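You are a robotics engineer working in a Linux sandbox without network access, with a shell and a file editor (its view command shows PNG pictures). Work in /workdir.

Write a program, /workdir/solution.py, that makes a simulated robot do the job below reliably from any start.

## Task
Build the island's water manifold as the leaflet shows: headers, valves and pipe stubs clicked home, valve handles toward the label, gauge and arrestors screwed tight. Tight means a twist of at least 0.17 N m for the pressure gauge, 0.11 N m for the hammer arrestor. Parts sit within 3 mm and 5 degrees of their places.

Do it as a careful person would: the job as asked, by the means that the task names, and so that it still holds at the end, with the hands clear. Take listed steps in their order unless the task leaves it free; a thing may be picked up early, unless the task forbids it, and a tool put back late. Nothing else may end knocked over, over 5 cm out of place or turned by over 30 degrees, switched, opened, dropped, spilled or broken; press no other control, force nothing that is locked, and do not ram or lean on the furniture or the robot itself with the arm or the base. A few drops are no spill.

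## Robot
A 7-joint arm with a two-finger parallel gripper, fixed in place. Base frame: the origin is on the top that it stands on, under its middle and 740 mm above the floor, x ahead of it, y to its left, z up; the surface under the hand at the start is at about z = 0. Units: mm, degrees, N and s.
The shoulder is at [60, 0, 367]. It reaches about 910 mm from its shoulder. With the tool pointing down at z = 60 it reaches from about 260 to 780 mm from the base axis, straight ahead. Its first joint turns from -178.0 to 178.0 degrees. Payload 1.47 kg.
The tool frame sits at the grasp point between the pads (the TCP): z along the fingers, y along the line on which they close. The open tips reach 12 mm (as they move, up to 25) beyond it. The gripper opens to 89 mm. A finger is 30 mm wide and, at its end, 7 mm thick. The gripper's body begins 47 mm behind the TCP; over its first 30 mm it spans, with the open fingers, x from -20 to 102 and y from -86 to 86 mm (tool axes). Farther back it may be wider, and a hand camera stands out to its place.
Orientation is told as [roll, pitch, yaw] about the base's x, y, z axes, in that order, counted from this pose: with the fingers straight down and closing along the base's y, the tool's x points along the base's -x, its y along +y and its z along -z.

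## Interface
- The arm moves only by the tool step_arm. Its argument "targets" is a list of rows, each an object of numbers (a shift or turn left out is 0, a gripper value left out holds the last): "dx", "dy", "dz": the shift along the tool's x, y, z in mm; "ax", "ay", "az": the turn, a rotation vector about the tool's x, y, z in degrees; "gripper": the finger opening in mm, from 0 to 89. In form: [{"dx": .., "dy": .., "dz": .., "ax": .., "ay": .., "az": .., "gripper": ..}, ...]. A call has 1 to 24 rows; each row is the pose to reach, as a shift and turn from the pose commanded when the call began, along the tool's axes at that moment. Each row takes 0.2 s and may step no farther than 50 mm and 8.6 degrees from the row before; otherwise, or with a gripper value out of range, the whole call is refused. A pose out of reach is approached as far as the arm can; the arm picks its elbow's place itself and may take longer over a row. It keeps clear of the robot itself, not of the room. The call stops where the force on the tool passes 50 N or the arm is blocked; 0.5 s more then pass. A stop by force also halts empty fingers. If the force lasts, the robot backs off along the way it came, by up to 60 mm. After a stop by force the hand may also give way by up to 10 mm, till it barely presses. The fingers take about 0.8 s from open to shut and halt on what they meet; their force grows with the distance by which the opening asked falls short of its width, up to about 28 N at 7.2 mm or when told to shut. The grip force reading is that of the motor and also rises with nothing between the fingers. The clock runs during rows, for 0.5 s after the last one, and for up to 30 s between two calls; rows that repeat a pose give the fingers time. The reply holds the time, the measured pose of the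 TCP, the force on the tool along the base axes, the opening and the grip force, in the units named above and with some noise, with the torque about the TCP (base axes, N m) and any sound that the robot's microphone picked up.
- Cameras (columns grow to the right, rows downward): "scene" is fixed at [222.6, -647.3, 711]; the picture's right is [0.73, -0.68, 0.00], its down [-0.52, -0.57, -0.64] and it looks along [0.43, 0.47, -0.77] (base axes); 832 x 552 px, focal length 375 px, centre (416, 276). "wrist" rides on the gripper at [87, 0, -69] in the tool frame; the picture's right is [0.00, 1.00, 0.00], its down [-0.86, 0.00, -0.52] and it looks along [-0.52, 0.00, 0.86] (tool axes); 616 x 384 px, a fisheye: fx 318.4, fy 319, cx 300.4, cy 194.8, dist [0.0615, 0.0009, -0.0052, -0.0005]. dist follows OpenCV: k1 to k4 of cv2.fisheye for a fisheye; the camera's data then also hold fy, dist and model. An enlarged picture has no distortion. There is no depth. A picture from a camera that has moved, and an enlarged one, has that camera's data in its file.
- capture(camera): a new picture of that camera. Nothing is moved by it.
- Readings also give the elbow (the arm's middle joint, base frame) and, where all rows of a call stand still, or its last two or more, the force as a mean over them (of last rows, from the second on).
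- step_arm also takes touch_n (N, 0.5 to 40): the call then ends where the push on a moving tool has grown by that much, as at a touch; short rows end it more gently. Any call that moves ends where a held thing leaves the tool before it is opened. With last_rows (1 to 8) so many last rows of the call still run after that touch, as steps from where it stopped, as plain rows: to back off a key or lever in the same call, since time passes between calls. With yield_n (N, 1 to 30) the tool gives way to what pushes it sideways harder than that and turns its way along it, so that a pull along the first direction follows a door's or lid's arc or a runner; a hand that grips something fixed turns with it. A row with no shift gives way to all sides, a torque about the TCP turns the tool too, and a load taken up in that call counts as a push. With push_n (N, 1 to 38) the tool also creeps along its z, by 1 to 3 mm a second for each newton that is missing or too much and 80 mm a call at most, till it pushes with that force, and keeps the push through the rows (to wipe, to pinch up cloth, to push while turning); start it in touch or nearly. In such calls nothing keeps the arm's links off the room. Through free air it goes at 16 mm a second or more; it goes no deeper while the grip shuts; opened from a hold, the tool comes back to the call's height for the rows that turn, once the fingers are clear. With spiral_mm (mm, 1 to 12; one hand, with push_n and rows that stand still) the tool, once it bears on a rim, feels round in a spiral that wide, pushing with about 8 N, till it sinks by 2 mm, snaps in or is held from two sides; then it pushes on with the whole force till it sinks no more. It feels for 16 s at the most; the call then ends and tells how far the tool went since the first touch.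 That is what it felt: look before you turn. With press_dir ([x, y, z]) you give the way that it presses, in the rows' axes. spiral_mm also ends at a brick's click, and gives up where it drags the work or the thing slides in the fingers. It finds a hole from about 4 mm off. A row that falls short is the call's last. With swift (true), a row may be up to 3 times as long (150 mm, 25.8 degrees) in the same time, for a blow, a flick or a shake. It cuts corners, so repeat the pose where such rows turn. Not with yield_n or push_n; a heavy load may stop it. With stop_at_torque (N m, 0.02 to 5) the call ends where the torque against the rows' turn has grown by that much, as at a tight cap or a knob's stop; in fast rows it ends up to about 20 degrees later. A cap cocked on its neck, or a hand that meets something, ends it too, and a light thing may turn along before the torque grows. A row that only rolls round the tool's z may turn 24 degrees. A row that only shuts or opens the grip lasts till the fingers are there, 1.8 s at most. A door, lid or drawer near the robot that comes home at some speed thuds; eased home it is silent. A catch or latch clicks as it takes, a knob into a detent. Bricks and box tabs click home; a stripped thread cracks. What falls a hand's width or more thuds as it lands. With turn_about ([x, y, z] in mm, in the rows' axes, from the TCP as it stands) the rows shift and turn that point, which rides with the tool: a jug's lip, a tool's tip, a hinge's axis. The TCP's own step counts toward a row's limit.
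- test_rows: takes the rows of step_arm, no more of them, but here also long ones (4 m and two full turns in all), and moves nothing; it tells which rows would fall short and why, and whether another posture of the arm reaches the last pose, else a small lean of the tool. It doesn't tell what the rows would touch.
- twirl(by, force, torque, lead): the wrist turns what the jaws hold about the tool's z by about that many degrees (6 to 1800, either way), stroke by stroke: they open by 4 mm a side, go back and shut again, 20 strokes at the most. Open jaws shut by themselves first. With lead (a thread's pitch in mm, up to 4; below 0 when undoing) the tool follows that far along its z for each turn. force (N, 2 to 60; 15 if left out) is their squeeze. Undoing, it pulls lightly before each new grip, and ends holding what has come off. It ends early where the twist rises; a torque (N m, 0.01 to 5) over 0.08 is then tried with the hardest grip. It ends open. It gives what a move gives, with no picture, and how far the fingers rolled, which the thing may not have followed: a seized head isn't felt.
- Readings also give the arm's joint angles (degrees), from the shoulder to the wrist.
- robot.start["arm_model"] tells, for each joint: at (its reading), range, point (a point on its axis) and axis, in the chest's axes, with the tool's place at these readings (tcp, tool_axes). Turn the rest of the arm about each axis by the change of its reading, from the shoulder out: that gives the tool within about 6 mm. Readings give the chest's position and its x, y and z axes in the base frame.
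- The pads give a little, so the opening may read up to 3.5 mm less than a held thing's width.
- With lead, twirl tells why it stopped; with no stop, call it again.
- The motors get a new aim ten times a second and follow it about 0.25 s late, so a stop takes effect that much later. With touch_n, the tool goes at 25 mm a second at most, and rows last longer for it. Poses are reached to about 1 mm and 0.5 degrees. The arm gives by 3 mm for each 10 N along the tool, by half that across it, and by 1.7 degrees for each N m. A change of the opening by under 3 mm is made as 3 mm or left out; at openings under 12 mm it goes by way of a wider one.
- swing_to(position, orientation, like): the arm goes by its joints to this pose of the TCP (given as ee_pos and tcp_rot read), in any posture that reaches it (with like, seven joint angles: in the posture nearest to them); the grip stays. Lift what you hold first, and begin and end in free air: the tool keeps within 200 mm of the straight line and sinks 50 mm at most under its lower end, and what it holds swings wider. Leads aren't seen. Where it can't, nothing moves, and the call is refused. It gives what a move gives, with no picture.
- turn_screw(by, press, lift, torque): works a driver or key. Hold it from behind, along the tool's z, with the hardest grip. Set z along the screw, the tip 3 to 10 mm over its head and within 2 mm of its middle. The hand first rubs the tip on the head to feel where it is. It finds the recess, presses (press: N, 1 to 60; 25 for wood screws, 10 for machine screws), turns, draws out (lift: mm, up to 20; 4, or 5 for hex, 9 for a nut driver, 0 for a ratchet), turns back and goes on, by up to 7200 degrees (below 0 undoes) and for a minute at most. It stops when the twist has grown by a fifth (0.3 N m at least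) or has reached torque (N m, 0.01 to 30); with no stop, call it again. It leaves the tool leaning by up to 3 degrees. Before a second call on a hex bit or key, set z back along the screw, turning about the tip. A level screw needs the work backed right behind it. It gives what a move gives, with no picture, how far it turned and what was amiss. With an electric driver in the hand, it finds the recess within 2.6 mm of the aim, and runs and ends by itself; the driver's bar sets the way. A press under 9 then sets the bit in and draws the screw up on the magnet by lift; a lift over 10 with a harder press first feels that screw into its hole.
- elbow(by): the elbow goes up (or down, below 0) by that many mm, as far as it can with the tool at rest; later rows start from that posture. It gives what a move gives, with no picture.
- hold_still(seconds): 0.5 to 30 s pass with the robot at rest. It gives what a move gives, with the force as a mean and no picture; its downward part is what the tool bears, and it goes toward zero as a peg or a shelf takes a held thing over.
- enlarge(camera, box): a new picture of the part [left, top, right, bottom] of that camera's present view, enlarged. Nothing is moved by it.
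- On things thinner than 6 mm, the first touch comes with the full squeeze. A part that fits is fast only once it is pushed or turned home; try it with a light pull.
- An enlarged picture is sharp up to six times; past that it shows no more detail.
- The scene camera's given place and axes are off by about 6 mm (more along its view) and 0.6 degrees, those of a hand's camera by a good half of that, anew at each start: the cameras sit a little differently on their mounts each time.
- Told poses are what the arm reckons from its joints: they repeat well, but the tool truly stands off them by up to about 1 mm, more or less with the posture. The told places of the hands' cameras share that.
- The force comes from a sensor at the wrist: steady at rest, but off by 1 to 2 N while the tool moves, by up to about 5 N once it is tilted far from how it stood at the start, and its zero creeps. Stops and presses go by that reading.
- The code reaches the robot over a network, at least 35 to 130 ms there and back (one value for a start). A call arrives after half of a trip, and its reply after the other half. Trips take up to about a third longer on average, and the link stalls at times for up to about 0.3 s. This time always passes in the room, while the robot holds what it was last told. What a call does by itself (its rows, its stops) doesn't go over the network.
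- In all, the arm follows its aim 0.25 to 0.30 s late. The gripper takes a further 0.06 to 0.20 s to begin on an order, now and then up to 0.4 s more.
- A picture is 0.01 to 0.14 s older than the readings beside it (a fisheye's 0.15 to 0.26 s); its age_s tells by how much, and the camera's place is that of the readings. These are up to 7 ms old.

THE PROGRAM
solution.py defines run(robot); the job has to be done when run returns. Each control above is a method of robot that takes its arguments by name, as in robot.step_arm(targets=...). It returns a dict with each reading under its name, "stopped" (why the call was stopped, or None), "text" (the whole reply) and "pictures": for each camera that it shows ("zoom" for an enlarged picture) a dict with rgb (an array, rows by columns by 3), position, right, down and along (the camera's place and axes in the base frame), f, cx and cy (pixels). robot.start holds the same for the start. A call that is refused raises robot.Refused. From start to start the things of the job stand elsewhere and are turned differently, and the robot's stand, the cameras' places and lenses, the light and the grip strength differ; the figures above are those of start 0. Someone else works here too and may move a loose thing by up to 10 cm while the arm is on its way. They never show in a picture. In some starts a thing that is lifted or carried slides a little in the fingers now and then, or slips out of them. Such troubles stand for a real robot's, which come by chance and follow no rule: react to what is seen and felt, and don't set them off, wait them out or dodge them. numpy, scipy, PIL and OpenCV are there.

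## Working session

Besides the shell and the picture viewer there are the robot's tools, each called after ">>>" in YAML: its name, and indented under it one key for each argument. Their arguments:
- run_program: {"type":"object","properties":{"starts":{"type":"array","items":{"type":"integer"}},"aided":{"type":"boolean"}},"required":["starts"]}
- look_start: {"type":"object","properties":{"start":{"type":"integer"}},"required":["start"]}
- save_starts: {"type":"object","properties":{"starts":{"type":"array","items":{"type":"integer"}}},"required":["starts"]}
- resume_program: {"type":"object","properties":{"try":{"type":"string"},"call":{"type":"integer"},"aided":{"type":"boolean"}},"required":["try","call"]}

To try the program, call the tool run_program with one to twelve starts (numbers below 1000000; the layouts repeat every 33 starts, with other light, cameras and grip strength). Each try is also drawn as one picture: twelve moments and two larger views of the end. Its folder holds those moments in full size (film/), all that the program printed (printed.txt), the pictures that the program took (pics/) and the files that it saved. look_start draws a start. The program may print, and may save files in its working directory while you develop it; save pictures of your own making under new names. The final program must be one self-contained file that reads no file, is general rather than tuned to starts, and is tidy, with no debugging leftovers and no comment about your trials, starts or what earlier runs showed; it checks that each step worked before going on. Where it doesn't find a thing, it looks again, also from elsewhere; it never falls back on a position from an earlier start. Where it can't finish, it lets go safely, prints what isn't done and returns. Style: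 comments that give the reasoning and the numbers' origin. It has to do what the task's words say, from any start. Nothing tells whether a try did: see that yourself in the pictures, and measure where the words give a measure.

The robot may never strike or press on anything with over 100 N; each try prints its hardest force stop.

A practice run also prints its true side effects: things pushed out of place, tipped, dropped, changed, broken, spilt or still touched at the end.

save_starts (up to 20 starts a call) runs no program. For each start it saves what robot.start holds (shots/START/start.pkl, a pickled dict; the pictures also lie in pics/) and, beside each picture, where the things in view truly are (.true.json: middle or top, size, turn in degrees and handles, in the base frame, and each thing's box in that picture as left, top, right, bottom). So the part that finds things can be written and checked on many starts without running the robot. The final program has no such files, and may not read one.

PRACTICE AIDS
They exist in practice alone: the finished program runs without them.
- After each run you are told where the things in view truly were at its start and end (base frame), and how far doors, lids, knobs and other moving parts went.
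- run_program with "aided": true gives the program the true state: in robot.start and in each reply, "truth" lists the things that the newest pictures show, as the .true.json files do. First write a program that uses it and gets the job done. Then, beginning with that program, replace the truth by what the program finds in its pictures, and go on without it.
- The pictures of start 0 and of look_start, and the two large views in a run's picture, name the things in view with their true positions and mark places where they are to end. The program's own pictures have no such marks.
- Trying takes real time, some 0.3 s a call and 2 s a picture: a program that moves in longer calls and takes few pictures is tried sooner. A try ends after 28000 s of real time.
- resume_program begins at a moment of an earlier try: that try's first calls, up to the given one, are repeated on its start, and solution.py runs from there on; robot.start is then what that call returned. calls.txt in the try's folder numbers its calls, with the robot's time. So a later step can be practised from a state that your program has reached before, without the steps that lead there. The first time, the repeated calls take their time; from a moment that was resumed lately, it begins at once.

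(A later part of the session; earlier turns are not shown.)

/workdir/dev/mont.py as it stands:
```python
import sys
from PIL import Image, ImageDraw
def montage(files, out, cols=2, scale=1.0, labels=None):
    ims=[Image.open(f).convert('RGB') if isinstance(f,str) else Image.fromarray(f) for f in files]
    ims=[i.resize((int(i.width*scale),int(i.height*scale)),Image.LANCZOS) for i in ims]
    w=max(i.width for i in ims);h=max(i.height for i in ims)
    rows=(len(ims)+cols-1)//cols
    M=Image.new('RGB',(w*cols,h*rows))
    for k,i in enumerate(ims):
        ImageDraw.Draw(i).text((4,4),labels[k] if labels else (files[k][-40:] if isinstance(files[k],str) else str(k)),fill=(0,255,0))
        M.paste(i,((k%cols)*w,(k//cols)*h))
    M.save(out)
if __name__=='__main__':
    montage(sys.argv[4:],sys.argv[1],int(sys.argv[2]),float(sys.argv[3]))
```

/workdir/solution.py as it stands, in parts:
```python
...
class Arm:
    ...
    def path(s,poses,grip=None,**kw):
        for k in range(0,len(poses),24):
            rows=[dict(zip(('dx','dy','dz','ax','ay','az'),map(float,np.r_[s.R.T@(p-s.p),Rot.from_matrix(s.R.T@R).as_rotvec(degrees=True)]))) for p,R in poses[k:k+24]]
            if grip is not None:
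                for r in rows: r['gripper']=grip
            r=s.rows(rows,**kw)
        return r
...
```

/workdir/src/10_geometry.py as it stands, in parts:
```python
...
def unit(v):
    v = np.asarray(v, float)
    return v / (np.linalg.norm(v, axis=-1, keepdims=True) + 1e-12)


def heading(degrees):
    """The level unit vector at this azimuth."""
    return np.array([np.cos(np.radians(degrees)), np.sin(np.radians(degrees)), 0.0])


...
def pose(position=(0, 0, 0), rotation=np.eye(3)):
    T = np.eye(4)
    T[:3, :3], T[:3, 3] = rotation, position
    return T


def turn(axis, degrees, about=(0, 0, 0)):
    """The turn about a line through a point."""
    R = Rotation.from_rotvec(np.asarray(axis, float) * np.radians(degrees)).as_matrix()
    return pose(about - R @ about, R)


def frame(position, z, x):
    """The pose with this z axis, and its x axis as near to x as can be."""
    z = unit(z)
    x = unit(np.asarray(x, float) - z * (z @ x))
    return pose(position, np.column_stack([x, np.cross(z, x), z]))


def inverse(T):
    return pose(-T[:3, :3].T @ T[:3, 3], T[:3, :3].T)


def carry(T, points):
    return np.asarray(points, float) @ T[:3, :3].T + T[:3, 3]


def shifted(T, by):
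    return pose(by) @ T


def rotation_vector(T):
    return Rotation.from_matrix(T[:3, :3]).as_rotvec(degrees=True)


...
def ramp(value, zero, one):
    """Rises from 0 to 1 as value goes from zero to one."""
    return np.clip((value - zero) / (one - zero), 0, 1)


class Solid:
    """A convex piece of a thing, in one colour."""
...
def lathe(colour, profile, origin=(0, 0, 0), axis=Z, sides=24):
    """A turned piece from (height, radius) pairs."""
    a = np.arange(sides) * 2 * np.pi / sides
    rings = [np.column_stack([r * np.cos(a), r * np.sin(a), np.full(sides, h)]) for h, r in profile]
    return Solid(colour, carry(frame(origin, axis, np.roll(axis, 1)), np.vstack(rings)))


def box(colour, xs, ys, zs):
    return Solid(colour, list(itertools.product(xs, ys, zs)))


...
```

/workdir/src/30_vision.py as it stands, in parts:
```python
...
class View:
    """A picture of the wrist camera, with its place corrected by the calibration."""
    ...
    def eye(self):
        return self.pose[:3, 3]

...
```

View /tmp/a.png

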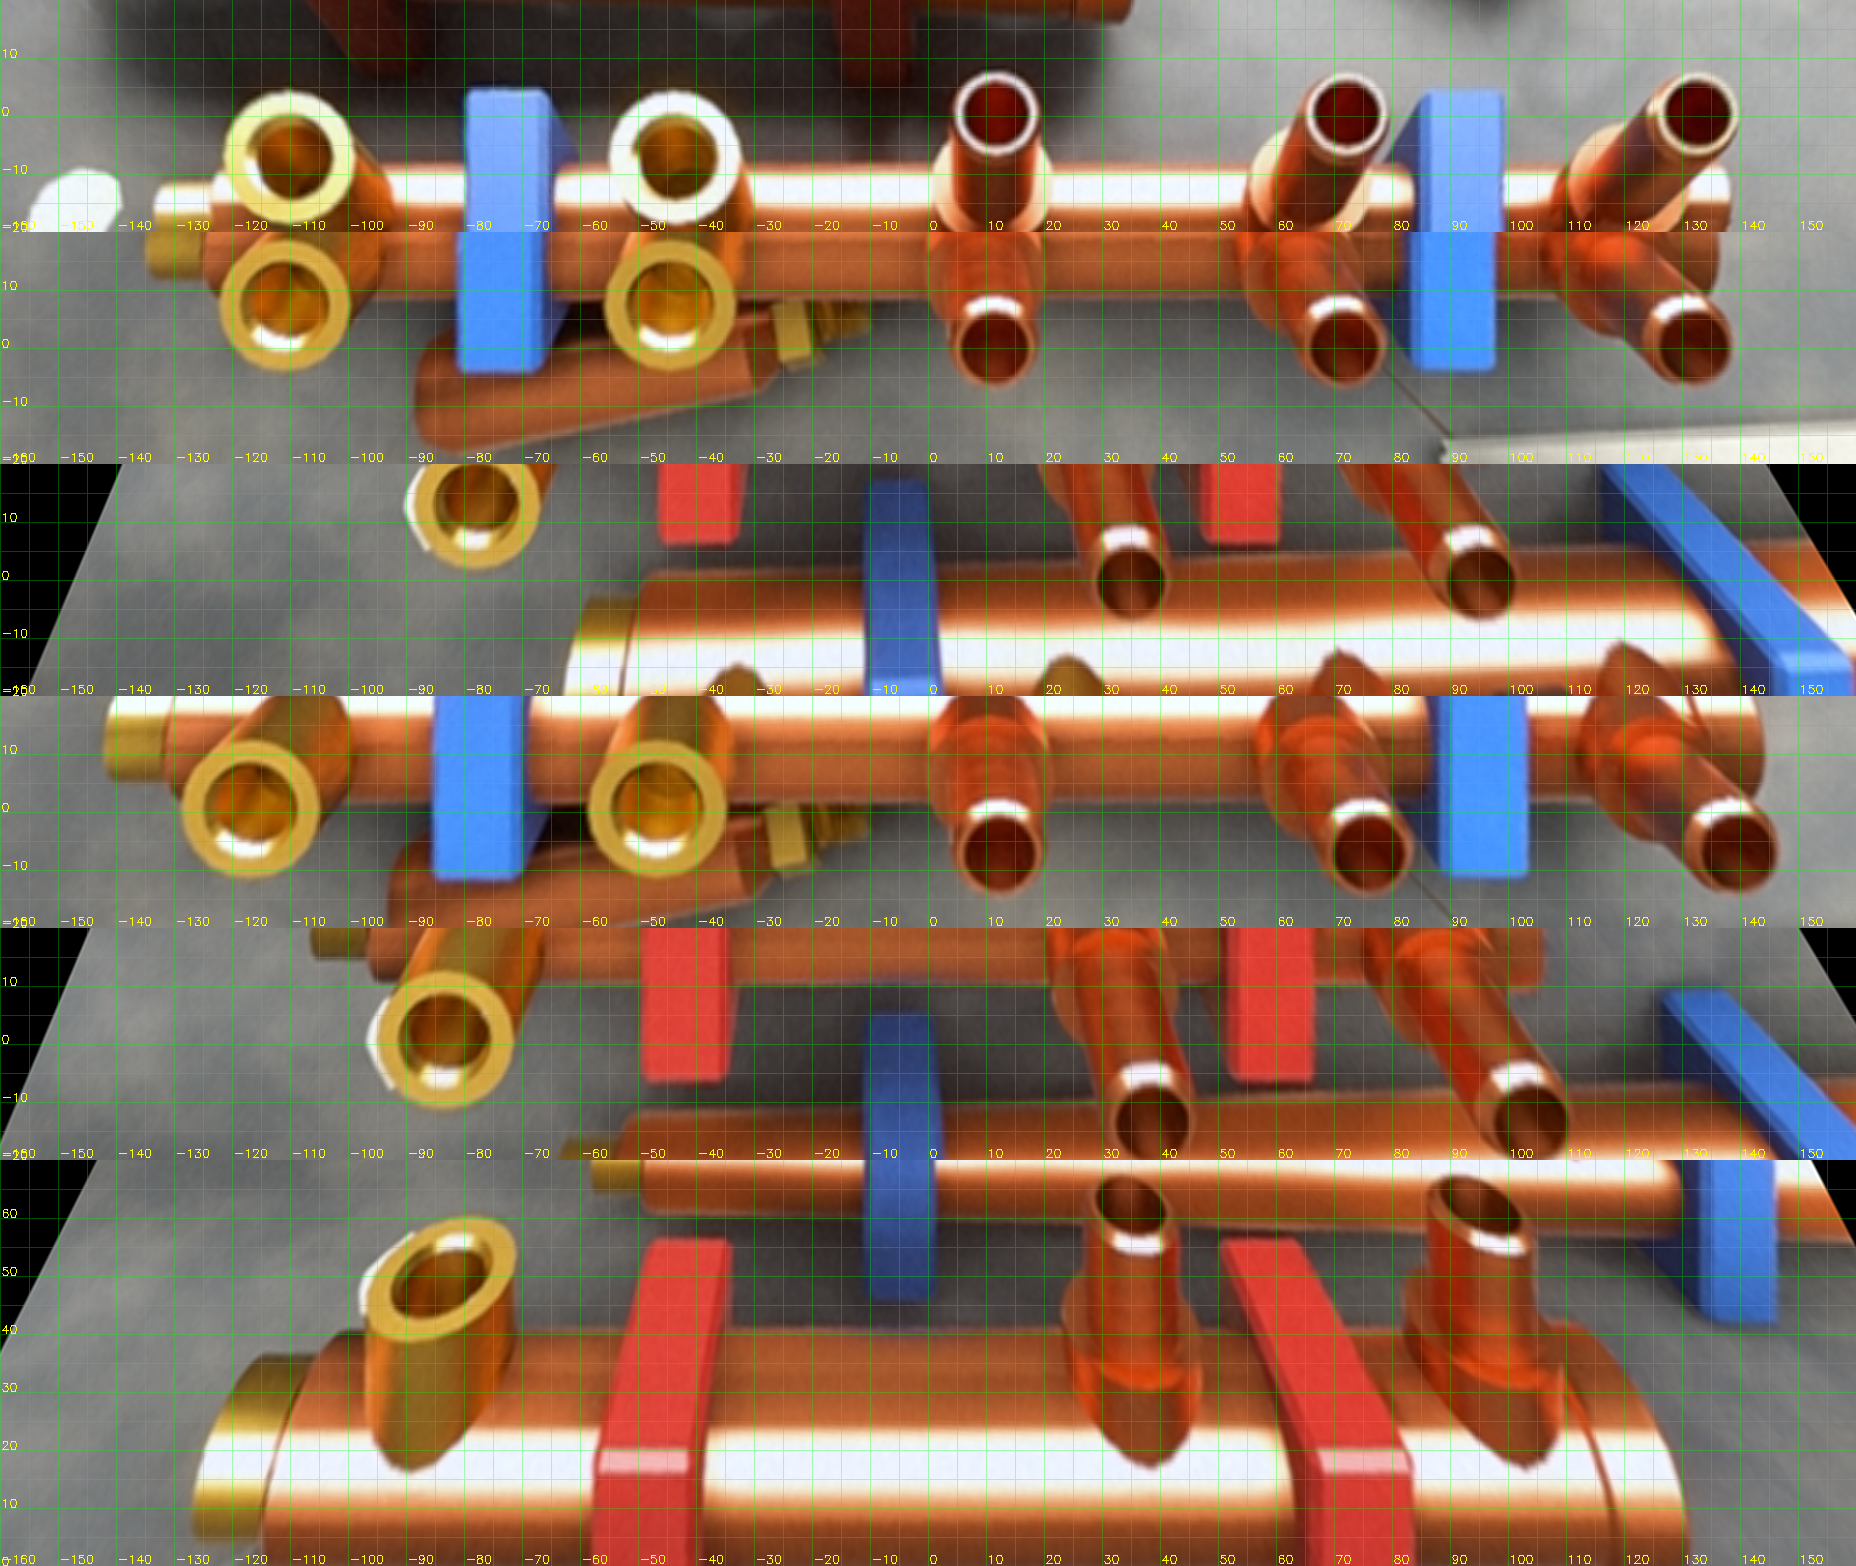

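```bash
cd /workdir && cat > src/20_models.py <<'E'

# ---------------------------------------------------------------------------------------------
# The shapes of the things, measured from close pictures (mm)
# ---------------------------------------------------------------------------------------------

# Board frame: origin in the middle of its top, x along the headers toward their caps, y away from
# the ISLAND WATER label. The leaflet has the cold (blue) header next to that label, both brass
# inlets at the COLD and HOT tags, and the gauge on the cold header's outer port.
BOARD_TOP = 18
ROW = {"blue": -40.4, "red": 60.1}
CLIPS = {"blue": (-88, 96), "red": (-14, 96)}
PORTS = {"blue": (-123, -53), "red": (-52.6,)}
SPIGOTS = {"blue": (4.8, 64.8, 124.8), "red": (64.8, 124.8)}
HEADER_MIDDLE = {"blue": -6, "red": 31}
HEADER_LENGTH = {"blue": 308, "red": 236}
CLIP_FLOOR = 3
TUBE_HEIGHT = 21  # of a header's axis over the foot of its collars
PORT_TOP, SPIGOT_TOP = 30, 41  # over that axis


def board_shape():
    solids = [box("wood", (-180, 180), (-108, 108), (-BOARD_TOP, 0)),
              box("white", (-75.3, 75.5), (-104, -79.8), (0, 0.3)),
              box("blue", (-138.3, -93), (-101.9, -81.9), (0, 0.3)),
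              box("red", (-134, -89), (50.1, 70.1), (0, 0.3))]
    wall = ((27, 0), (27, 24), (23.5, 24), (20.5, 18), (20.5, 0))
    for colour, y in ROW.items():
        for x in CLIPS[colour]:
            ends = (x - 13.4, x + 13.4)
            solids.append(box("black", ends, (y - 27, y + 27), (0, 9.5)))
            solids += [Solid("black", [(end, y + side * b, h) for end in ends for b, h in wall])
                       for side in (-1, 1)]
    return solids


def header_shape(colour):
    """Origin on the tube's axis at half its length; x toward the cap, z along the spigots."""
    half, middle = HEADER_LENGTH[colour] / 2, HEADER_MIDDLE[colour]
    solids = [lathe("copper", [(12.6 - half, 14.2), (half - 10, 14.2)], axis=X),
              lathe("copper", [(half - 10, 15.2), (half, 15.2)], axis=X),
              lathe("brass", [(-half, 11), (12.6 - half, 11)], axis=X)]
    solids += [box(colour, (x - middle - 7.7, x - middle + 7.7), (-19.8, 19.8), (-TUBE_HEIGHT, 18.5))
               for x in CLIPS[colour]]
    solids += [lathe("brass", [(8, 11.8), (PORT_TOP, 11.8)], (x - middle, 0, 0)) for x in PORTS[colour]]
    for x in SPIGOTS[colour]:
        foot = (x - middle, 0, 0)
        solids += [lathe("copper", [(8, 11), (19, 11), (22, 8)], foot),
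                   lathe("copper", [(22, 7.9), (SPIGOT_TOP - 1.5, 7.9), (SPIGOT_TOP, 7)], foot)]
    return solids


def valve_shape(colour):
    """Origin in the middle; z along the bore, x toward the handle. Its two ends are alike."""
    cuff = np.array([(8.3, 12), (9.8, 13.15), (28.8, 13.15), (30, 12.2)])
    return [lathe(colour, cuff), lathe(colour, cuff * [-1, 1]),
            lathe("brass", [(-8.3, 11.4), (0, 12.3), (8.3, 11.4)]),
            lathe("brass", [(9, 3.9), (18.5, 3.9)], axis=X, sides=8),
            lathe(colour, [(-14, 2.6), (-12, 4.8), (12, 4.8), (14, 2.6)], (23, 0, 0), Y, sides=8)]


def stub_shape(colour):
    """Origin in the middle; z along the pipe."""
    return [lathe(colour, [(-40, 8), (40, 8)])]


def arrestor_shape():
    """Origin in the middle; the thread is at the lower end of z."""
    return [lathe("copper", [(-29, 9), (-24, 12.5), (41, 12.5), (47, 10), (49, 6)]),
            lathe("brass", [(-38, 9.6), (-29, 9.6)]),
            lathe("brass", [(-49, 5), (-47.5, 6.4), (-38, 6.4)])]


def gauge_shape():
    """Origin in the middle; the thread is at the lower end of z, the dial at the upper."""
    return [lathe("black", [(2, 25), (19.5, 25)]),
            lathe("plain", [(19.5, 25.4), (25, 25.4)]),
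            lathe("white", [(25, 25.4), (25.5, 25.4)]),
            lathe("brass", [(-14.5, 9), (2, 9)]),
            lathe("brass", [(-25.5, 5), (-24, 6.4), (-14.5, 6.4)])]
E
cat > src/40_kinematics.py <<'E'

# ---------------------------------------------------------------------------------------------
# The arm's kinematics (link vectors and ranges as robot.start["arm_model"] gives them)
# ---------------------------------------------------------------------------------------------

SHOULDER = np.array([60.0, 0, 367])
UPPER_ARM = np.array([52.5, 0, 293])
FOREARM = np.array([-77.5, 0, 342.5])
WRIST_TO_TOOL = np.array([-76, 0, 246.8])
RANGES = np.array([[-175, 175], [-116, 118], [-175, 175], [-3, 181], [-175, 175], [-95, 178],
                   [-175, 175]])
FINGERS_DOWN = pose(rotation=np.diag([-1.0, 1, -1]))  # where roll, pitch and yaw count from


def about(axis, radians):
    """Rotation matrices about the y (1) or z (2) axis, for an array of angles."""
    a, b = (axis + 1) % 3, (axis + 2) % 3
    R = np.zeros(np.shape(radians) + (3, 3))
    R[..., axis, axis] = 1
    R[..., a, a] = R[..., b, b] = np.cos(radians)
    R[..., b, a] = np.sin(radians)
    R[..., a, b] = -R[..., b, a]
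    return R


def forward(joints):
    """For rows of joint angles: the tool's poses, and the frames of the forearm and the wrist."""
    a = np.radians(np.atleast_2d(joints)).T
    upper = about(2, a[0]) @ about(1, a[1]) @ about(2, a[2])
    fore = upper @ about(1, a[3])
    wrist = fore @ about(2, a[4]) @ about(1, a[5])
    frames = np.tile(np.eye(4), (3, a.shape[1], 1, 1))
    frames[:, :, :3, :3] = wrist @ about(2, a[6] + np.pi), fore, wrist
    frames[1, :, :3, 3] = SHOULDER + upper @ UPPER_ARM
    frames[2, :, :3, 3] = frames[1, :, :3, 3] + fore @ FOREARM
    frames[0, :, :3, 3] = frames[2, :, :3, 3] + wrist @ WRIST_TO_TOOL
    return frames


def postures(T, rolls=np.arange(-168.0, 169, 2)):
    """Joint angles that give this tool pose: for each angle of the last joint, in closed form.

    The last joint fixes the wrist's centre, its distance from the shoulder fixes the elbow's
    angle, and the arm then swivels till the forearm stands square to the sixth joint's axis.
    """
    wrist = T[:3, :3] @ about(2, -np.radians(rolls) - np.pi)
    span = T[:3, 3] - wrist @ WRIST_TO_TOOL - SHOULDER
    upper, fore = np.linalg.norm(UPPER_ARM), np.linalg.norm(FOREARM)
    cosine = ((span ** 2).sum(1) - upper ** 2 - fore ** 2) / (2 * upper * fore)
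    bend = (np.arccos(np.clip(cosine, -1, 1)) + np.arctan2(UPPER_ARM[0], UPPER_ARM[2])
            - np.arctan2(FOREARM[0], FOREARM[2]))
    elbow = about(1, bend)
    own_span = unit(UPPER_ARM + elbow @ FOREARM)
    own_side = np.cross(Y, own_span)
    own = np.stack([own_span, own_side, np.cross(own_span, own_side)], 1)
    span, hinge = unit(span), wrist[:, :, 1]
    lean = (hinge * span).sum(1)
    across = unit(hinge - lean[:, None] * span)
    swivel = -(elbow[:, :, 2] * own_span).sum(1) * lean / (
        (elbow[:, :, 2] * own_side).sum(1) * (hinge * across).sum(1) + 1e-9)
    real = (np.abs(cosine) < 1) & (np.abs(swivel) < 1)
    rest = np.sqrt(np.clip(1 - swivel ** 2, 0, 1))[:, None] * np.cross(span, across)
    found = []
    for side in (swivel[:, None] * across + rest, swivel[:, None] * across - rest):
        A = np.stack([span, side, np.cross(span, side)], 2) @ own
        B = (A @ elbow).transpose(0, 2, 1) @ wrist
        for s in (1, -1):
            found.append(np.column_stack([
                np.arctan2(s * A[:, 1, 2], s * A[:, 0, 2]), s * np.arccos(np.clip(A[:, 2, 2], -1, 1)),
                np.arctan2(s * A[:, 2, 1], -s * A[:, 2, 0]), bend, np.arctan2(-B[:, 0, 1], B[:, 1, 1]),
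                np.arctan2(-B[:, 2, 0], B[:, 2, 2]), np.radians(rolls)])[real])
    joints = np.degrees(np.vstack(found))
    return joints[room(joints).min(1) > 2]


def room(joints):
    """Degrees left to the nearer end of each joint's range."""
    return np.minimum(joints - RANGES[:, 0], RANGES[:, 1] - joints)


def strain(joints):
    """Low for an easy posture: elbow up, wrist not flipped, no joint near its end, not stretched."""
    return ((joints[:, 2] / 50) ** 2 + (joints[:, 4] / 110) ** 2 + ramp(joints[:, 3], 50, 25) * 4
            + (ramp(room(joints), 14, 0) ** 2).sum(1) * 4)
E
cat > dev/rig.py <<'E'

LOG=open('log.txt','w')
np.set_printoptions(precision=1,suppress=True,linewidth=200)
def log(*a): print(*a,file=LOG,flush=True)
FIX=pose([0.89,1.23,-4.72],Rotation.from_rotvec([0.14,-0.23,-0.22],degrees=True).as_matrix())
BOARD=pose([254.94,-110.7,18])@turn(Z,-89.96)
def tip(w): return np.sqrt(55**2-(w/2-9)**2)-30
class Rig:
    def __init__(s,robot): s.robot=robot; s.note(robot.start) if 'ee_pos' in robot.start else s.do('hold_still',seconds=.5)
    def note(s,r):
        s.last=r; s.T=pose(r['ee_pos'],Rotation.from_euler('xyz',r['tcp_rot'],degrees=True).as_matrix())@FINGERS_DOWN; s.q=np.array(r['joint angles']); return r
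    def do(s,name,**k): return s.note(getattr(s.robot,name)(**k))
    def show(s,tag=''):
        r=s.last; log(tag,{k:(v[:60] if isinstance(v,str) and k=='stopped' else v) for k,v in r.items() if k not in('text','truth','pictures','chest position','chest axes','arm_model','elbow','joint angles','gripper_force',"joints allow a turn about the tool's z of") and v is not None and not k.startswith('stopped in')})
    def hop(s,q):
        T=forward(q)[0,0]
        s.do('swing_to',position=T[:3,3].tolist(),orientation=Rotation.from_matrix((T@FINGERS_DOWN)[:3,:3]).as_euler('xyz',degrees=True).tolist(),like=q.tolist())
    def swing(s,T,grip=None):
        if grip is not None: s.grip(grip)
        Q=postures(T); q=Q[np.argmin(strain(Q)+(abs(Q-s.q).max(1)/200))]; q0=s.q
        n=int(np.ceil(abs(q-q0).max()/50))
        for i in range(1,n+1):
            qq=q0+(q-q0)*i/n
            P=forward(qq)[0,0]
            if i<n and P[2,3]<230:
                Q=postures(shifted(P,[0,0,230-P[2,3]])); qq=Q[np.argmin(abs(Q-qq).sum(1))] if len(Q) else qq
            try: s.hop(qq)
            except s.robot.Refused as e: log('refused',s.q,qq,str(e)[:200])
        log('swing',q,s.q-q,s.T[:3,3]-T[:3,3])
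    def go(s,T,step=45,hold=0,grip=None,**k):
        D=inverse(s.T)@T; w=rotation_vector(D); n=int(max(1,np.ceil(np.linalg.norm(D[:3,3])/step),np.ceil(np.linalg.norm(w)/8)))
        rows=[dict(zip(('dx','dy','dz','ax','ay','az'),(np.r_[D[:3,3],w]*min(1,(i+1)/n)).tolist())) for i in range(n+hold)]
        if grip is not None:
            for r in rows: r['gripper']=grip
        return s.do('step_arm',targets=rows,**k)
    def by(s,v,**k): return s.go(shifted(s.T,v),**k)
    def grip(s,w): return s.do('step_arm',targets=[{'gripper':w}])
    def push(s,f,n=5,**k): return s.do('step_arm',targets=[{}]*n,push_n=f,press_dir=(s.T[:3,:3].T@-Z).tolist(),**k)
    def zoom(s,P,half):
        cam=s.T@pose([87,0,-69],np.c_[[0,1,0],[-.856,0,-.517],[-.517,0,.856]]); v=carry(inverse(cam),P); r=np.hypot(*v[:2]); c=np.array([300,195])+v[:2]/r*np.arctan2(r,v[2])*318; h=min(half/np.linalg.norm(v)*318,190)
        c=np.clip(c,h,[616-h,384-h]); r=s.robot.enlarge(camera='wrist',box=[int(c[0]-h),int(c[1]-h),int(c[0]+h),int(c[1]+h)]); s.truths=r.get('truth',[])
        return View(r['pictures']['zoom'],FIX,np.array([1.04,1,.94]))
    def scene(s,P,half=40):
        d=np.array(P)-[222.6,-647.3,711]; a=d@[.43,.47,-.77]; u,v=416+375*(d@[.73,-.68,0])/a,276+375*(d@[-.52,-.57,-.64])/a
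        s.truths=s.robot.enlarge(camera='scene',box=[int(u-half*1.5),int(v-half),int(u+half*1.5),int(v+half)]).get('truth',[])
    def truth(s,name,near=None):
        for t in s.truths:
            if name in t['name'] and (near is None or np.linalg.norm((np.array(t['centre'])-near)[:2])<40): log('   T',t['name'],t['centre'],t['yaw'],t['tilt'],t['foot_top_z'])
def round_grasp(alpha,phi,s,u,w,flip=1):
    """tool in part frame. alpha: tool z from -axis; phi: azimuth of the side the hand is on; s,u: tip centre"""
    h=heading(phi); a=np.radians(alpha); z=-Z*np.cos(a)-h*np.sin(a); x=flip*(Z*np.sin(a)-h*np.cos(a))
    return frame(Z*s-h*u-z*tip(w),z,x)
E
cat > dev/exp.sh <<'E'
#!/bin/bash
cd /workdir; cat src/10_geometry.py src/20_models.py src/30_vision.py src/40_kinematics.py dev/rig.py $1 > solution.py
E
chmod +x dev/exp.sh
cat > /tmp/e1.py <<'E'
def run(robot):
    a=Rig(robot)
    for name,col,T,g in (('cold','blue',pose([354.88,149.26,21])@turn(Z,-2.39),15),('hot','red',pose([280.95,220.44,21])@turn(Z,-3.98),0)):
        G=frame([g,0,24.7-15],-Z,X)
        a.swing(shifted(T@G,[0,0,120]),45); a.go(T@G,step=25,hold=2); a.grip(0); a.show('grip'); a.by([0,0,150])
        S=BOARD@pose([HEADER_MIDDLE[col],ROW[col],CLIP_FLOOR+TUBE_HEIGHT])
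        a.swing(shifted(S@G,[0,0,120])); a.go(shifted(S@G,[0,0,30]),hold=2); a.show('over')
        a.by([0,0,-35],step=5,touch_n=5); a.show('touch'); log((S@G)[:3,3])
        for f in (10,20,28):
            a.push(f); a.show(f'push{f}')
        a.by([0,0,3]); a.grip(45); a.by([0,0,70]); a.scene([265,-120,40]); a.truth(name)
        a.grip(0); P=S@frame([g-35*(col=='blue'),0,14+tip(0)],-Z,X)
        a.go(shifted(P,[0,0,60])); a.go(shifted(P,[0,0,12])); a.by([0,0,-20],step=5,touch_n=5); a.show('touch'); log(P[:3,3])
        for f in (20,30,38):
            a.push(f); a.show(f'push{f}')
        a.by([0,0,150]);a.scene([265,-120,40]); a.truth(name)
    # gauge
    T=pose([353.15,406.07,25.5]); G=round_grasp(0,0,0,0,50)
    a.swing(shifted(T@turn(Z,49+180)@G,[0,0,120]),75); a.go(T@turn(Z,49+180)@G,step=25,hold=2); a.grip(0); a.show('grip'); a.by([0,0,200])
    S=BOARD@pose([PORTS['blue'][0],ROW['blue'],CLIP_FLOOR+TUBE_HEIGHT+PORT_TOP+25.5])@turn(Z,270)
    a.swing(shifted(S@G,[0,0,100])); a.go(shifted(S@G,[0,0,15]),hold=2); a.show('over'); log(a.q,(S@G)[:3,3]); a.zoom(S[:3,3],50); a.truth('gauge')
    a.by([0,0,-30],step=3,touch_n=4); a.show('touch'); a.push(8); a.show('push'); a.scene(S[:3,3],25); a.truth('gauge')
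    a.do('hold_still',seconds=.5)
    for i in range(3):
        r=a.do('twirl',by=1800,force=15,torque=.25,lead=1.4); a.show('twirl'); log(r['text']); a.scene(S[:3,3],25); a.truth('gauge')
    a.grip(75); a.by([0,0,120]); a.do('hold_still',seconds=.5)
E
dev/exp.sh /tmp/e1.py; python3 - <<'E'
import sys; sys.path.insert(0,'/workdir/dev')
from lib import *
import time
T=forward([62.2, -32.9, -32.0, 137.6, -17.6, 72.0, -139.8])[0,0]; print(T)
t=time.time(); Q=postures(T); print(time.time()-t,len(Q),abs(forward(Q)[0]-T).max())
for yaw in range(0,360,45):
    Q=postures(frame([215,12,100],-Z,heading(yaw))); s=strain(Q); print(yaw,len(Q),Q[s.argmin()] if len(Q) else None,s.min() if len(Q) else None)
E
```

```text
[[ -1.     0.    -0.   367.42]
 [  0.     1.    -0.   134.98]
 [  0.    -0.    -1.   354.63]
 [  0.     0.     0.     1.  ]]
0.0006947517395019531 230 1.5074164139150525e-07
0 176 [ -51.4     5.01   63.21  162.81  163.13  -15.57 -152.  ] 3.890358733321865
45 160 [  60.08    4.98  -62.99  162.8  -163.24  -15.57  116.  ] 3.891402455227303
90 160 [-51.4    5.01  63.21 162.81 163.13 -15.57 118.  ] 3.890358733328455
135 182 [  60.08    4.98  -62.99  162.8  -163.24  -15.57   26.  ] 3.8914024552284228
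180 182 [-51.4    5.01  63.21 162.81 163.13 -15.57  28.  ] 3.890358733321865
225 182 [  60.08    4.98  -62.99  162.8  -163.24  -15.57  -64.  ] 3.891402455227303
270 164 [-51.4    5.01  63.21 162.81 163.13 -15.57 -62.  ] 3.890358733328454
315 160 [  60.08    4.98  -62.99  162.8  -163.24  -15.57 -154.  ] 3.8914024552284214
```

>>> run_program:
  starts: [0]
  aided: true

```text
start 0: the program ran to its end; ended at 132 s after 79 calls; force stops 0; side effects: none; picture: runs/009_start0/film.png
truly, at the start (base frame, mm): cold header middle [355.0, 150.0, 31.0], turned -2.0 degrees; hot header middle [281.0, 221.0, 31.0], turned -4.0 degrees; hammer arrestor middle [294.0, 121.0, 12.0], turned -80.0 degrees; hammer arrestor middle [464.0, 254.0, 13.0], turned -53.0 degrees; pressure gauge middle [353.0, 407.0, 26.0], turned -11.0 degrees; blue valve middle [415.0, -298.0, 13.0], turned 64.0 degrees; blue valve middle [280.0, -329.0, 13.0], turned -110.0 degrees; blue valve middle [412.0, -233.0, 13.0], turned 144.0 degrees; red valve middle [543.0, -411.0, 13.0], turned -157.0 degrees; red valve middle [396.0, -110.0, 13.0], turned -5.0 degrees; blue pipe stub middle [118.0, -429.0, 48.0], turned -102.0 degrees; blue pipe stub middle [216.0, -450.0, 48.0], turned -102.0 degrees; blue pipe stub middle [314.0, -471.0, 48.0], turned -102.0 degrees; red pipe stub middle [167.0, -439.0, 48.0], turned -102.0 degrees; red pipe stub middle [265.0, -460.0, 48.0], turned -102.0 degrees; gauge holder middle [310.0, 315.0, 12.0], turned -90.0 degrees
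truly, at the end (base frame, mm): cold header middle [215.0, -104.0, 52.0], turned -90.0 degrees; hot header middle [315.0, -140.0, 52.0], turned -90.0 degrees; hammer arrestor middle [294.0, 121.0, 12.0], turned -80.0 degrees; hammer arrestor middle [464.0, 254.0, 13.0], turned -53.0 degrees; pressure gauge middle [445.0, 79.0, 19.0], turned -145.0 degrees; blue valve middle [415.0, -298.0, 13.0], turned 64.0 degrees; blue valve middle [280.0, -329.0, 13.0], turned -110.0 degrees; blue valve middle [412.0, -233.0, 13.0], turned 144.0 degrees; red valve middle [543.0, -411.0, 13.0], turned -157.0 degrees; red valve middle [396.0, -110.0, 13.0], turned -5.0 degrees; blue pipe stub middle [118.0, -429.0, 48.0], turned -102.0 degrees; blue pipe stub middle [216.0, -450.0, 48.0], turned -102.0 degrees; blue pipe stub middle [314.0, -471.0, 48.0], turned -102.0 degrees; red pipe stub middle [167.0, -439.0, 48.0], turned -102.0 degrees; red pipe stub middle [265.0, -460.0, 48.0], turned -102.0 degrees; gauge holder middle [310.0, 315.0, 12.0], turned -90.0 degrees
```

```bash
cd /workdir/runs/009_start0 && cat log.txt | cut -c1-420; ls pics | grep png | tr '\n' ' '; grep -n "twirl\|hold_still" calls.txt | cut -c1-150
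```

```text
swing [ 25.4  -3.    0.2 154.7   0.   28.3  28. ] [ 5.   0.1 -5.  -0.2 -0.6  0.2  0.7] [-0.2  0.2 -0.2]
grip {'t': 11.4, 'ee_pos': [370.4, 148.1, 30.8], 'tcp_rot': [-0.2, 0.0, 177.8], 'force': [-0.8, 1.0, 1.1], 'mean force': [-0.05, 0.88, 0.4], 'torque': [-0.11, -0.25, 0.02], 'width': 28.4}
refused [ 38.1 -29.6 -25.4 157.8  32.1  -2.2   8.3] [ 50.9 -50.1 -49.4 160.8  73.7 -38.9 -18.9] it found no way there; nothing moved
refused [ 38.1 -29.6 -25.4 157.8  32.1  -2.2   8.3] [ 63.7 -70.9 -74.2 164.2 110.3 -75.8 -42. ] it found no way there; nothing moved
swing [ 63.7 -70.9 -74.2 164.2 110.3 -75.8 -42. ] [-25.6  41.3  48.8  -6.4 -78.2  73.6  50.3] [296.8 196.4 201.9]
over {'t': 19.6, 'ee_pos': [215.0, -119.9, 81.4], 'tcp_rot': [-0.1, -0.4, 90.2], 'force': [0.0, 0.1, -4.1], 'mean force': [-0.23, -0.44, -5.04], 'torque': [-0.04, 0.0, 0.0], 'width': 28.4}
touch {'stopped': 'stopped in row 7: the force on the tool changed by as much a', 't': 21.7, 'ee_pos': [215.0, -118.9, 51.7], 'tcp_rot': [-0.1, -0.4, 90.0], 'force': [0.4, 1.9, -13.4], 'torque': [-0.16, -0.19, 0.1], 'width': 28.4, 'heard': 'snap'}
[ 214.5 -119.7   51.7]
push10 {'t': 23.4, 'ee_pos': [215.0, -118.9, 51.7], 'tcp_rot': [0.1, -0.4, 90.0], 'force': [-3.2, 1.5, 1.7], 'mean force': [-4.39, 1.66, 6.23], 'torque': [0.16, 0.23, -0.33], 'width': 28.4}
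push20 {'t': 25.0, 'ee_pos': [215.1, -118.9, 51.6], 'tcp_rot': [0.1, -0.4, 90.0], 'force': [-6.4, 1.2, 12.5], 'mean force': [-6.22, 1.44, 15.48], 'torque': [0.24, 0.03, -0.17], 'width': 28.4}
push28 {'t': 26.6, 'ee_pos': [215.1, -118.9, 51.5], 'tcp_rot': [0.1, -0.4, 90.0], 'force': [-7.8, 1.2, 22.9], 'mean force': [-7.7, 1.12, 23.57], 'torque': [0.1, 0.11, -0.16], 'width': 28.4}
   T cold header [215.0, -104.0, 52.0] -90.0 0 [21.0, 83.0]
touch {'stopped': 'stopped in row 4: the force on the tool changed by as much a', 't': 36.5, 'ee_pos': [214.0, -84.2, 80.7], 'tcp_rot': [0.2, -0.2, 90.0], 'force': [0.3, 0.4, 1.0], 'torque': [-0.02, -0.01, 0.0], 'width': 0.0}
[214.5 -84.7  80.3]
push20 {'t': 38.1, 'ee_pos': [214.6, -84.1, 80.4], 'tcp_rot': [0.0, 0.1, 90.2], 'force': [-2.4, 0.3, 21.6], 'mean force': [-2.68, 0.34, 18.27], 'torque': [0.04, 0.05, -0.03], 'width': 0.0}
push30 {'t': 39.8, 'ee_pos': [214.6, -84.1, 80.4], 'tcp_rot': [0.0, 0.1, 90.2], 'force': [-3.8, -0.3, 28.7], 'mean force': [-3.98, -0.3, 28.9], 'torque': [0.07, 0.07, -0.03], 'width': 0.0}
push38 {'t': 41.4, 'ee_pos': [214.6, -84.1, 80.3], 'tcp_rot': [0.0, 0.1, 90.2], 'force': [-5.5, -1.2, 39.5], 'mean force': [-5.5, -0.96, 37.95], 'torque': [0.11, 0.1, -0.05], 'width': 0.0}
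   T cold header [215.0, -104.0, 52.0] -90.0 0 [21.0, 83.0]
swing [ 49.3  -8.6  -4.7 160.9  -1.5  27.8  50. ] [-1.9  0.1  2.2 -0.1  0.3  0.   0. ] [-0.4  0.4 -0.5]
grip {'t': 50.9, 'ee_pos': [281.1, 220.4, 30.9], 'tcp_rot': [-0.3, -0.2, 175.9], 'force': [-0.6, 0.5, -0.1], 'mean force': [-0.28, 0.36, 0.59], 'torque': [-0.09, -0.13, 0.0], 'width': 28.1}
swing [-26.6 -17.3  -2.8 164.   -1.5  33.3  62. ] [ 0.2 -0.1 -0.3  0.1 -0.1  0.   0. ] [-0.8 -0.1 -0.2]
over {'t': 56.8, 'ee_pos': [315.7, -141.6, 81.6], 'tcp_rot': [0.0, -0.1, 90.1], 'force': [-0.3, 0.2, -3.1], 'mean force': [0.27, -0.19, -3.6], 'torque': [0.0, -0.04, -0.01], 'width': 28.1}
touch {'stopped': 'stopped in row 7: the force on the tool changed by as much a', 't': 58.8, 'ee_pos': [315.7, -141.0, 52.2], 'tcp_rot': [0.0, -0.2, 90.1], 'force': [1.8, 0.2, -12.9], 'torque': [-0.15, -0.08, 0.0], 'width': 28.1, 'heard': 'snap'}
[ 315.1 -141.7   51.7]
push10 {'t': 60.5, 'ee_pos': [315.1, -140.5, 51.8], 'tcp_rot': [0.1, -0.1, 90.1], 'force': [-4.6, 2.3, 6.0], 'mean force': [-4.68, 3.55, 6.85], 'torque': [0.02, 0.13, -0.04], 'width': 28.1}
push20 {'t': 62.1, 'ee_pos': [315.1, -140.5, 51.7], 'tcp_rot': [0.1, -0.1, 90.1], 'force': [-6.2, 5.2, 14.8], 'mean force': [-6.79, 4.72, 15.51], 'torque': [0.13, 0.05, 0.01], 'width': 28.1}
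push28 {'t': 63.8, 'ee_pos': [315.1, -140.5, 51.6], 'tcp_rot': [0.0, -0.1, 90.1], 'force': [-9.0, 5.9, 24.6], 'mean force': [-8.87, 5.78, 23.66], 'torque': [-0.04, 0.18, 0.06], 'width': 28.1}
   T hot header [315.0, -140.0, 52.0] -90.0 0 [21.0, 83.0]
touch {'stopped': 'stopped in row 5: the force on the tool changed by as much a', 't': 72.3, 'ee_pos': [315.7, -142.1, 80.5], 'tcp_rot': [0.3, 0.4, 90.1], 'force': [-0.4, 0.3, 0.9], 'torque': [0.02, 0.0, 0.0], 'width': 0.0}
[ 315.1 -141.7   80.3]
push20 {'t': 73.9, 'ee_pos': [315.8, -142.3, 80.2], 'tcp_rot': [0.3, 0.2, 90.1], 'force': [-5.7, 2.9, 19.2], 'mean force': [-5.41, 2.67, 18.35], 'torque': [0.13, 0.12, 0.02], 'width': 0.0}
push30 {'t': 75.5, 'ee_pos': [315.9, -142.3, 80.2], 'tcp_rot': [0.3, 0.1, 90.1], 'force': [-8.1, 4.4, 28.6], 'mean force': [-8.29, 4.34, 28.92], 'torque': [0.17, 0.22, 0.03], 'width': 0.0}
push38 {'t': 77.2, 'ee_pos': [315.9, -142.3, 80.1], 'tcp_rot': [0.3, 0.1, 90.1], 'force': [-10.7, 5.5, 37.8], 'mean force': [-10.58, 5.52, 37.18], 'torque': [0.21, 0.28, 0.04], 'width': 0.0}
   T hot header [315.0, -140.0, 52.0] -90.0 0 [21.0, 83.0]
swing [ 46.5  19.2   7.8 120.9  -4.   40.2   8. ] [-1.2 -0.2  1.4  0.3 -0.8  0.   0.5] [-1.5 -0.5 -0.2]
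grip {'t': 89.0, 'ee_pos': [354.4, 406.6, 48.2], 'tcp_rot': [-0.2, -0.1, -131.0], 'force': [0.1, -0.1, 0.1], 'mean force': [-0.12, 0.02, 0.24], 'torque': [0.01, 0.0, -0.01], 'width': 50.0}
refused [  0.7 -12.7  25.7 132.9 -46.3  11.9  41.6] [-41.7 -37.   39.7 149.4 -88.4 -29.2  74.3] it found no way there; nothing moved
refused [  0.7 -12.7  25.7 132.9 -46.3  11.9  41.6] [ -84.1  -61.1   53.8  165.8 -131.3  -70.1  108. ] it found no way there; nothing moved
swing [ -84.1  -61.1   53.8  165.8 -131.3  -70.1  108. ] [ 84.8  48.4 -28.1 -32.9  85.   82.  -66.4] [334.  249.7 210. ]
over {'t': 96.4, 'ee_pos': [243.3, 32.4, 160.5], 'tcp_rot': [0.3, 4.3, -177.4], 'force': [0.1, 0.2, -0.8], 'torque': [-0.02, 0.02, -0.01], 'width': 50.0, 'out of reach, approached as far as the arm can': 'row 12 (row 12: joint 2, 4 at its end (1 is at the shoulder); short by 43.0 mm and 5.0 degrees)'}
[  58.1 -115.5  -82.4  181.1  -85.9  113.2   55.1] [214.5  12.3 120.1]
   T pressure gauge [245.0, 33.0, 138.0] -57.0 4 [110.0, 166.0]
   T gauge holder [310.0, 315.0, 12.0] -90.0 0 [0.0, 24.0]
touch {'t': 97.9, 'ee_pos': [244.6, 32.6, 152.5], 'tcp_rot': [0.4, 4.0, -177.5], 'force': [0.0, 0.3, -0.7], 'torque': [-0.04, 0.0, 0.0], 'width': 50.0, 'out of reach, approached as far as the arm can': 'row 4 (row 4: joint 2, 4 at its end (1 is at the shoulder); short by 4.0 mm and 0.0 degrees)'}
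push {'t': 99.3, 'ee_pos': [246.3, 32.5, 144.6], 'tcp_rot': [0.7, 3.7, -177.4], 'force': [-0.2, 0.2, -0.6], 'mean force': [0.17, 0.25, -0.79], 'torque': [-0.04, -0.04, 0.0], 'width': 50.0, 'out of reach, approached as far as the arm can': 'row 4 (row 4: joint 4 at its end (1 is at the shoulder); short by 0.0 mm and 0.0 degrees)'}
   T pressure gauge [247.0, 32.0, 122.0] -57.0 4 [94.0, 150.0]
   T gauge holder [310.0, 315.0, 12.0] -90.0 0 [0.0, 24.0]
twirl {'stopped': 'the grip shut on nothing', 't': 123.6, 'ee_pos': [248.9, 31.6, 140.7], 'tcp_rot': [-3.6, -1.6, 60.5], 'force': [0.1, 0.5, 0.3], 'mean force': [0.02, 0.32, 0.26], 'torque': [-0.07, 0.02, -0.01], 'width': 0.0, 'fingers rolled': 100.0, 'strokes': 2}
t: 123.6
ee_pos: [248.9, 31.6, 140.7]
tcp_rot: [-3.6, -1.6, 60.5]
force: [0.1, 0.5, 0.3]
mean force: [0.02, 0.32, 0.26]
torque: [-0.07, 0.02, -0.01]
width: 0.0
gripper_force: 21.8
joint angles: [54.8, -91.6, -82.5, 181.0, -86.0, 89.6, 175.4]
elbow: [-66.0, -270.1, 365.9]
chest position: [-0.2, 0.0, 366.9]
chest axes: [[1.0, 0.0, 0.0], [0.0, 1.0, 0.0], [0.0, 0.0, 1.0]]
fingers rolled: 100.0
strokes: 2
stopped: the grip shut on nothing
   T pressure gauge [445.0, 79.0, 19.0] -145.0 55 [-25.0, 63.0]
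   T gauge holder [310.0, 315.0, 12.0] -90.0 0 [0.0, 24.0]
twirl {'stopped': 'the jaws are shut, and hold nothing', 't': 125.8, 'ee_pos': [248.9, 31.6, 140.7], 'tcp_rot': [-3.6, -1.6, 60.5], 'force': [0.0, 0.3, 0.2], 'mean force': [0.02, 0.31, 0.24], 'torque': [-0.04, 0.0, -0.01], 'width': 0.0, 'fingers rolled': 0.0, 'strokes': 0}
t: 125.8
ee_pos: [248.9, 31.6, 140.7]
tcp_rot: [-3.6, -1.6, 60.5]
force: [0.0, 0.3, 0.2]
mean force: [0.02, 0.31, 0.24]
torque: [-0.04, 0.0, -0.01]
width: 0.0
gripper_force: 22.1
joint angles: [54.8, -91.6, -82.5, 181.0, -86.0, 89.6, 175.4]
elbow: [-66.0, -270.1, 365.9]
chest position: [-0.2, 0.0, 366.9]
chest axes: [[1.0, 0.0, 0.0], [0.0, 1.0, 0.0], [0.0, 0.0, 1.0]]
fingers rolled: 0.0
strokes: 0
stopped: the jaws are shut, and hold nothing
   T pressure gauge [445.0, 79.0, 19.0] -145.0 55 [-25.0, 63.0]
   T gauge holder [310.0, 315.0, 12.0] -90.0 0 [0.0, 24.0]
twirl {'stopped': 'the jaws are shut, and hold nothing', 't': 128.0, 'ee_pos': [248.9, 31.6, 140.7], 'tcp_rot': [-3.6, -1.6, 60.5], 'force': [-0.1, 0.3, 0.2], 'mean force': [0.0, 0.31, 0.21], 'torque': [-0.04, -0.01, -0.01], 'width': 0.0, 'fingers rolled': 0.0, 'strokes': 0}
t: 128.0
ee_pos: [248.9, 31.6, 140.7]
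tcp_rot: [-3.6, -1.6, 60.5]
force: [-0.1, 0.3, 0.2]
mean force: [0.0, 0.31, 0.21]
torque: [-0.04, -0.01, -0.01]
width: 0.0
gripper_force: 22.8
joint angles: [54.8, -91.6, -82.5, 181.0, -86.0, 89.6, 175.4]
elbow: [-66.0, -270.1, 365.9]
chest position: [-0.2, 0.0, 366.9]
chest axes: [[1.0, 0.0, 0.0], [0.0, 1.0, 0.0], [0.0, 0.0, 1.0]]
fingers rolled: 0.0
strokes: 0
stopped: the jaws are shut, and hold nothing
   T pressure gauge [445.0, 79.0, 19.0] -145.0 55 [-25.0, 63.0]
   T gauge holder [310.0, 315.0, 12.0] -90.0 0 [0.0, 24.0]
000_scene.png 000_wrist.png 025_zoom.png 036_zoom.png 057_zoom.png 068_zoom.png 082_zoom.png 085_zoom.png 089_zoom.png 091_zoom.png 093_zoom.png 66:66 100.4 s hold_still
67:67 123.6 s twirl
69:69 125.8 s twirl
71:71 128.0 s twirl
75:75 132.0 s hold_still
```

View /workdir/runs/009_start0/film.png

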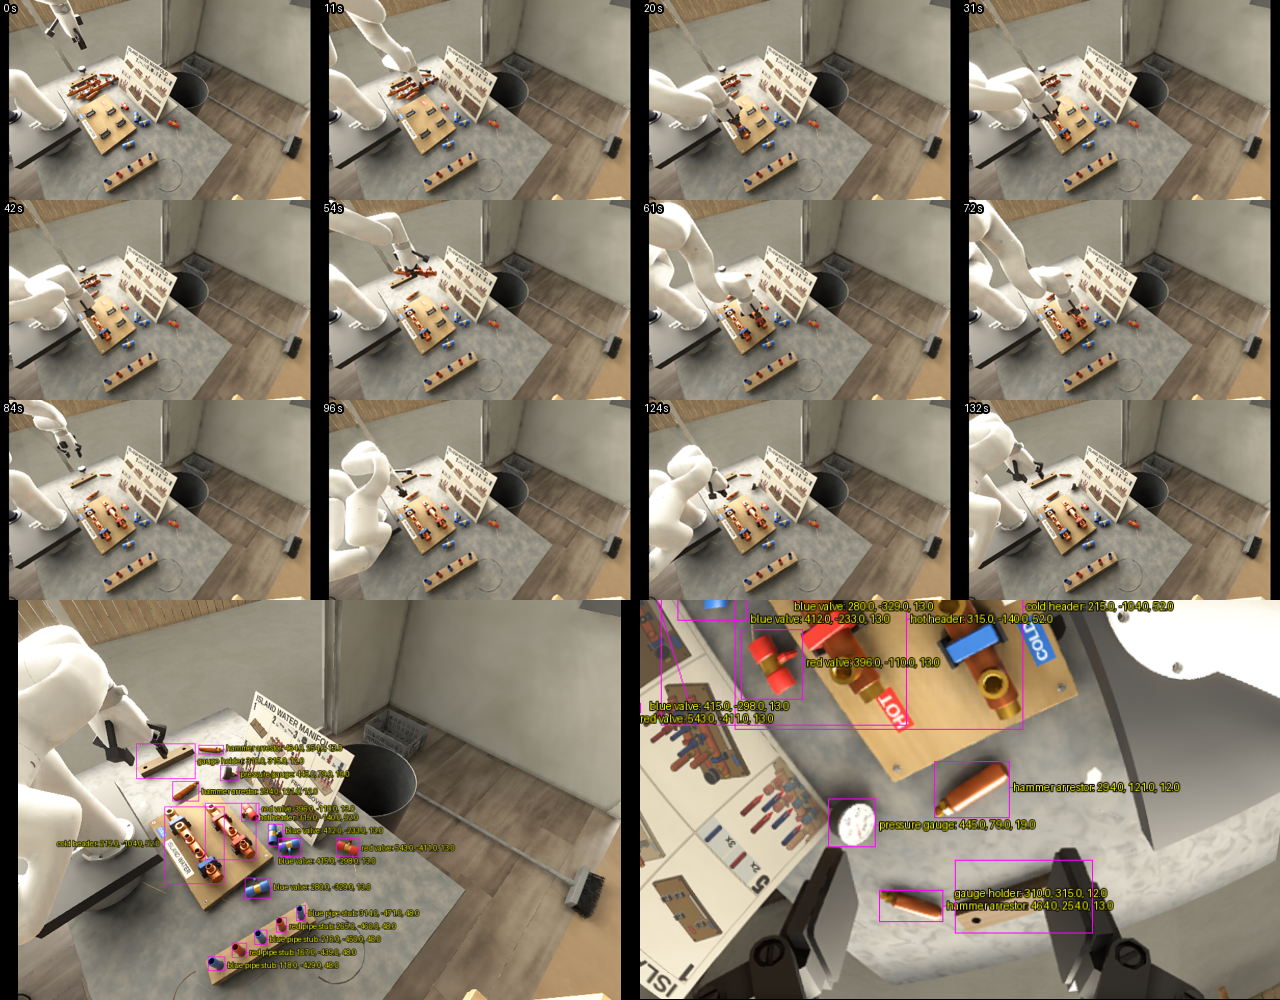

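```bash
cd /workdir && cat > /tmp/e2.py <<'E'
def run(robot):
    import pickle
    a=Rig(robot); rng=np.random.default_rng(1); data=[]
    def tryhop(q):
        q0=a.q.copy()
        try: a.hop(q); ok=True
        except robot.Refused as e: ok=False
        data.append((q0,q,ok,a.q.copy(),a.last['t'])); return ok
    home=np.array([0,-20,0,130,0,60,0.])
    a.hop(np.array([30,-25,-15,135,-8,65,-70.])); a.hop(home)
    def safe(q0,q1):
        F=forward(q0+np.linspace(0,1,20)[:,None]*(q1-q0)); p=F[0,:,:3,3]
        return p[:,2].min()>330 and F[2,:,2,3].min()>330 and p[:,0].min()>150 and F[1,:,2,3].min()>450
    for i in range(160):
        for _ in range(3000):
            q=a.q+rng.uniform(-1,1,7)*rng.choice([25,50,80])
            if room(q[None]).min()>8 and abs(q[0])<80 and abs(q[2])<80 and q[3]>70 and safe(a.q,q) and (i<40 or q[5]<20 or q[5]<a.q[5]-10): break
        else: break
        tryhop(q)
    pickle.dump(data,open('hops.pkl','wb'))
E
dev/exp.sh /tmp/e2.py; python3 - <<'E'
import sys; sys.path.insert(0,'/workdir/dev')
from lib import *
for q0,q1 in (([ 38.1,-29.6,-25.4,157.8,32.1,-2.2,8.3],[ 50.9,-50.1,-49.4,160.8,73.7,-38.9,-18.9]),([0.7,-12.7,25.7,132.9,-46.3,11.9,41.6],[-41.7,-37.,39.7,149.4,-88.4,-29.2,74.3])):
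    q0,q1=np.array(q0),np.array(q1); F=forward(q0+np.linspace(0,1,5)[:,None]*(q1-q0))
    print(np.hstack([F[0,:,:3,3],F[0,:,:3,2],F[1,:,:3,3],F[2,:,:3,3]]))
E
```

```text
[[ 511.4    76.86  373.63    0.72    0.32   -0.62   -7.54  -81.58  645.19  281.92   35.74  484.68]
 [ 518.72   18.97  401.04    0.83    0.24   -0.51  -19.67 -106.4   633.34  276.52   16.93  490.6 ]
 [ 510.86  -44.01  404.41    0.88    0.11   -0.45  -28.72 -131.9   618.67  271.79   -1.41  492.26]
 [ 488.13 -101.2   382.67    0.88   -0.03   -0.48  -34.53 -157.49  601.23  268.07  -18.61  489.61]
 [ 451.48 -142.75  340.36    0.81   -0.14   -0.57  -37.01 -182.57  581.16  265.57  -33.96  482.8 ]]
[[548.26 262.21 430.03   0.78   0.14  -0.61  41.46  22.54 663.23 345.52 157.95 551.32]
 [546.65 233.61 451.77   0.84   0.16  -0.51  14.25  33.98 659.16 337.54 121.27 553.45]
 [532.88 208.83 451.07   0.87   0.18  -0.46  -7.85  55.65 651.44 326.91  89.21 550.83]
 [510.34 183.18 427.33   0.85   0.19  -0.48 -21.8   85.56 640.12 315.    60.89 543.84]
 [478.94 151.76 384.86   0.8    0.18  -0.57 -25.26 120.88 625.31 302.5   35.08 532.99]]
```

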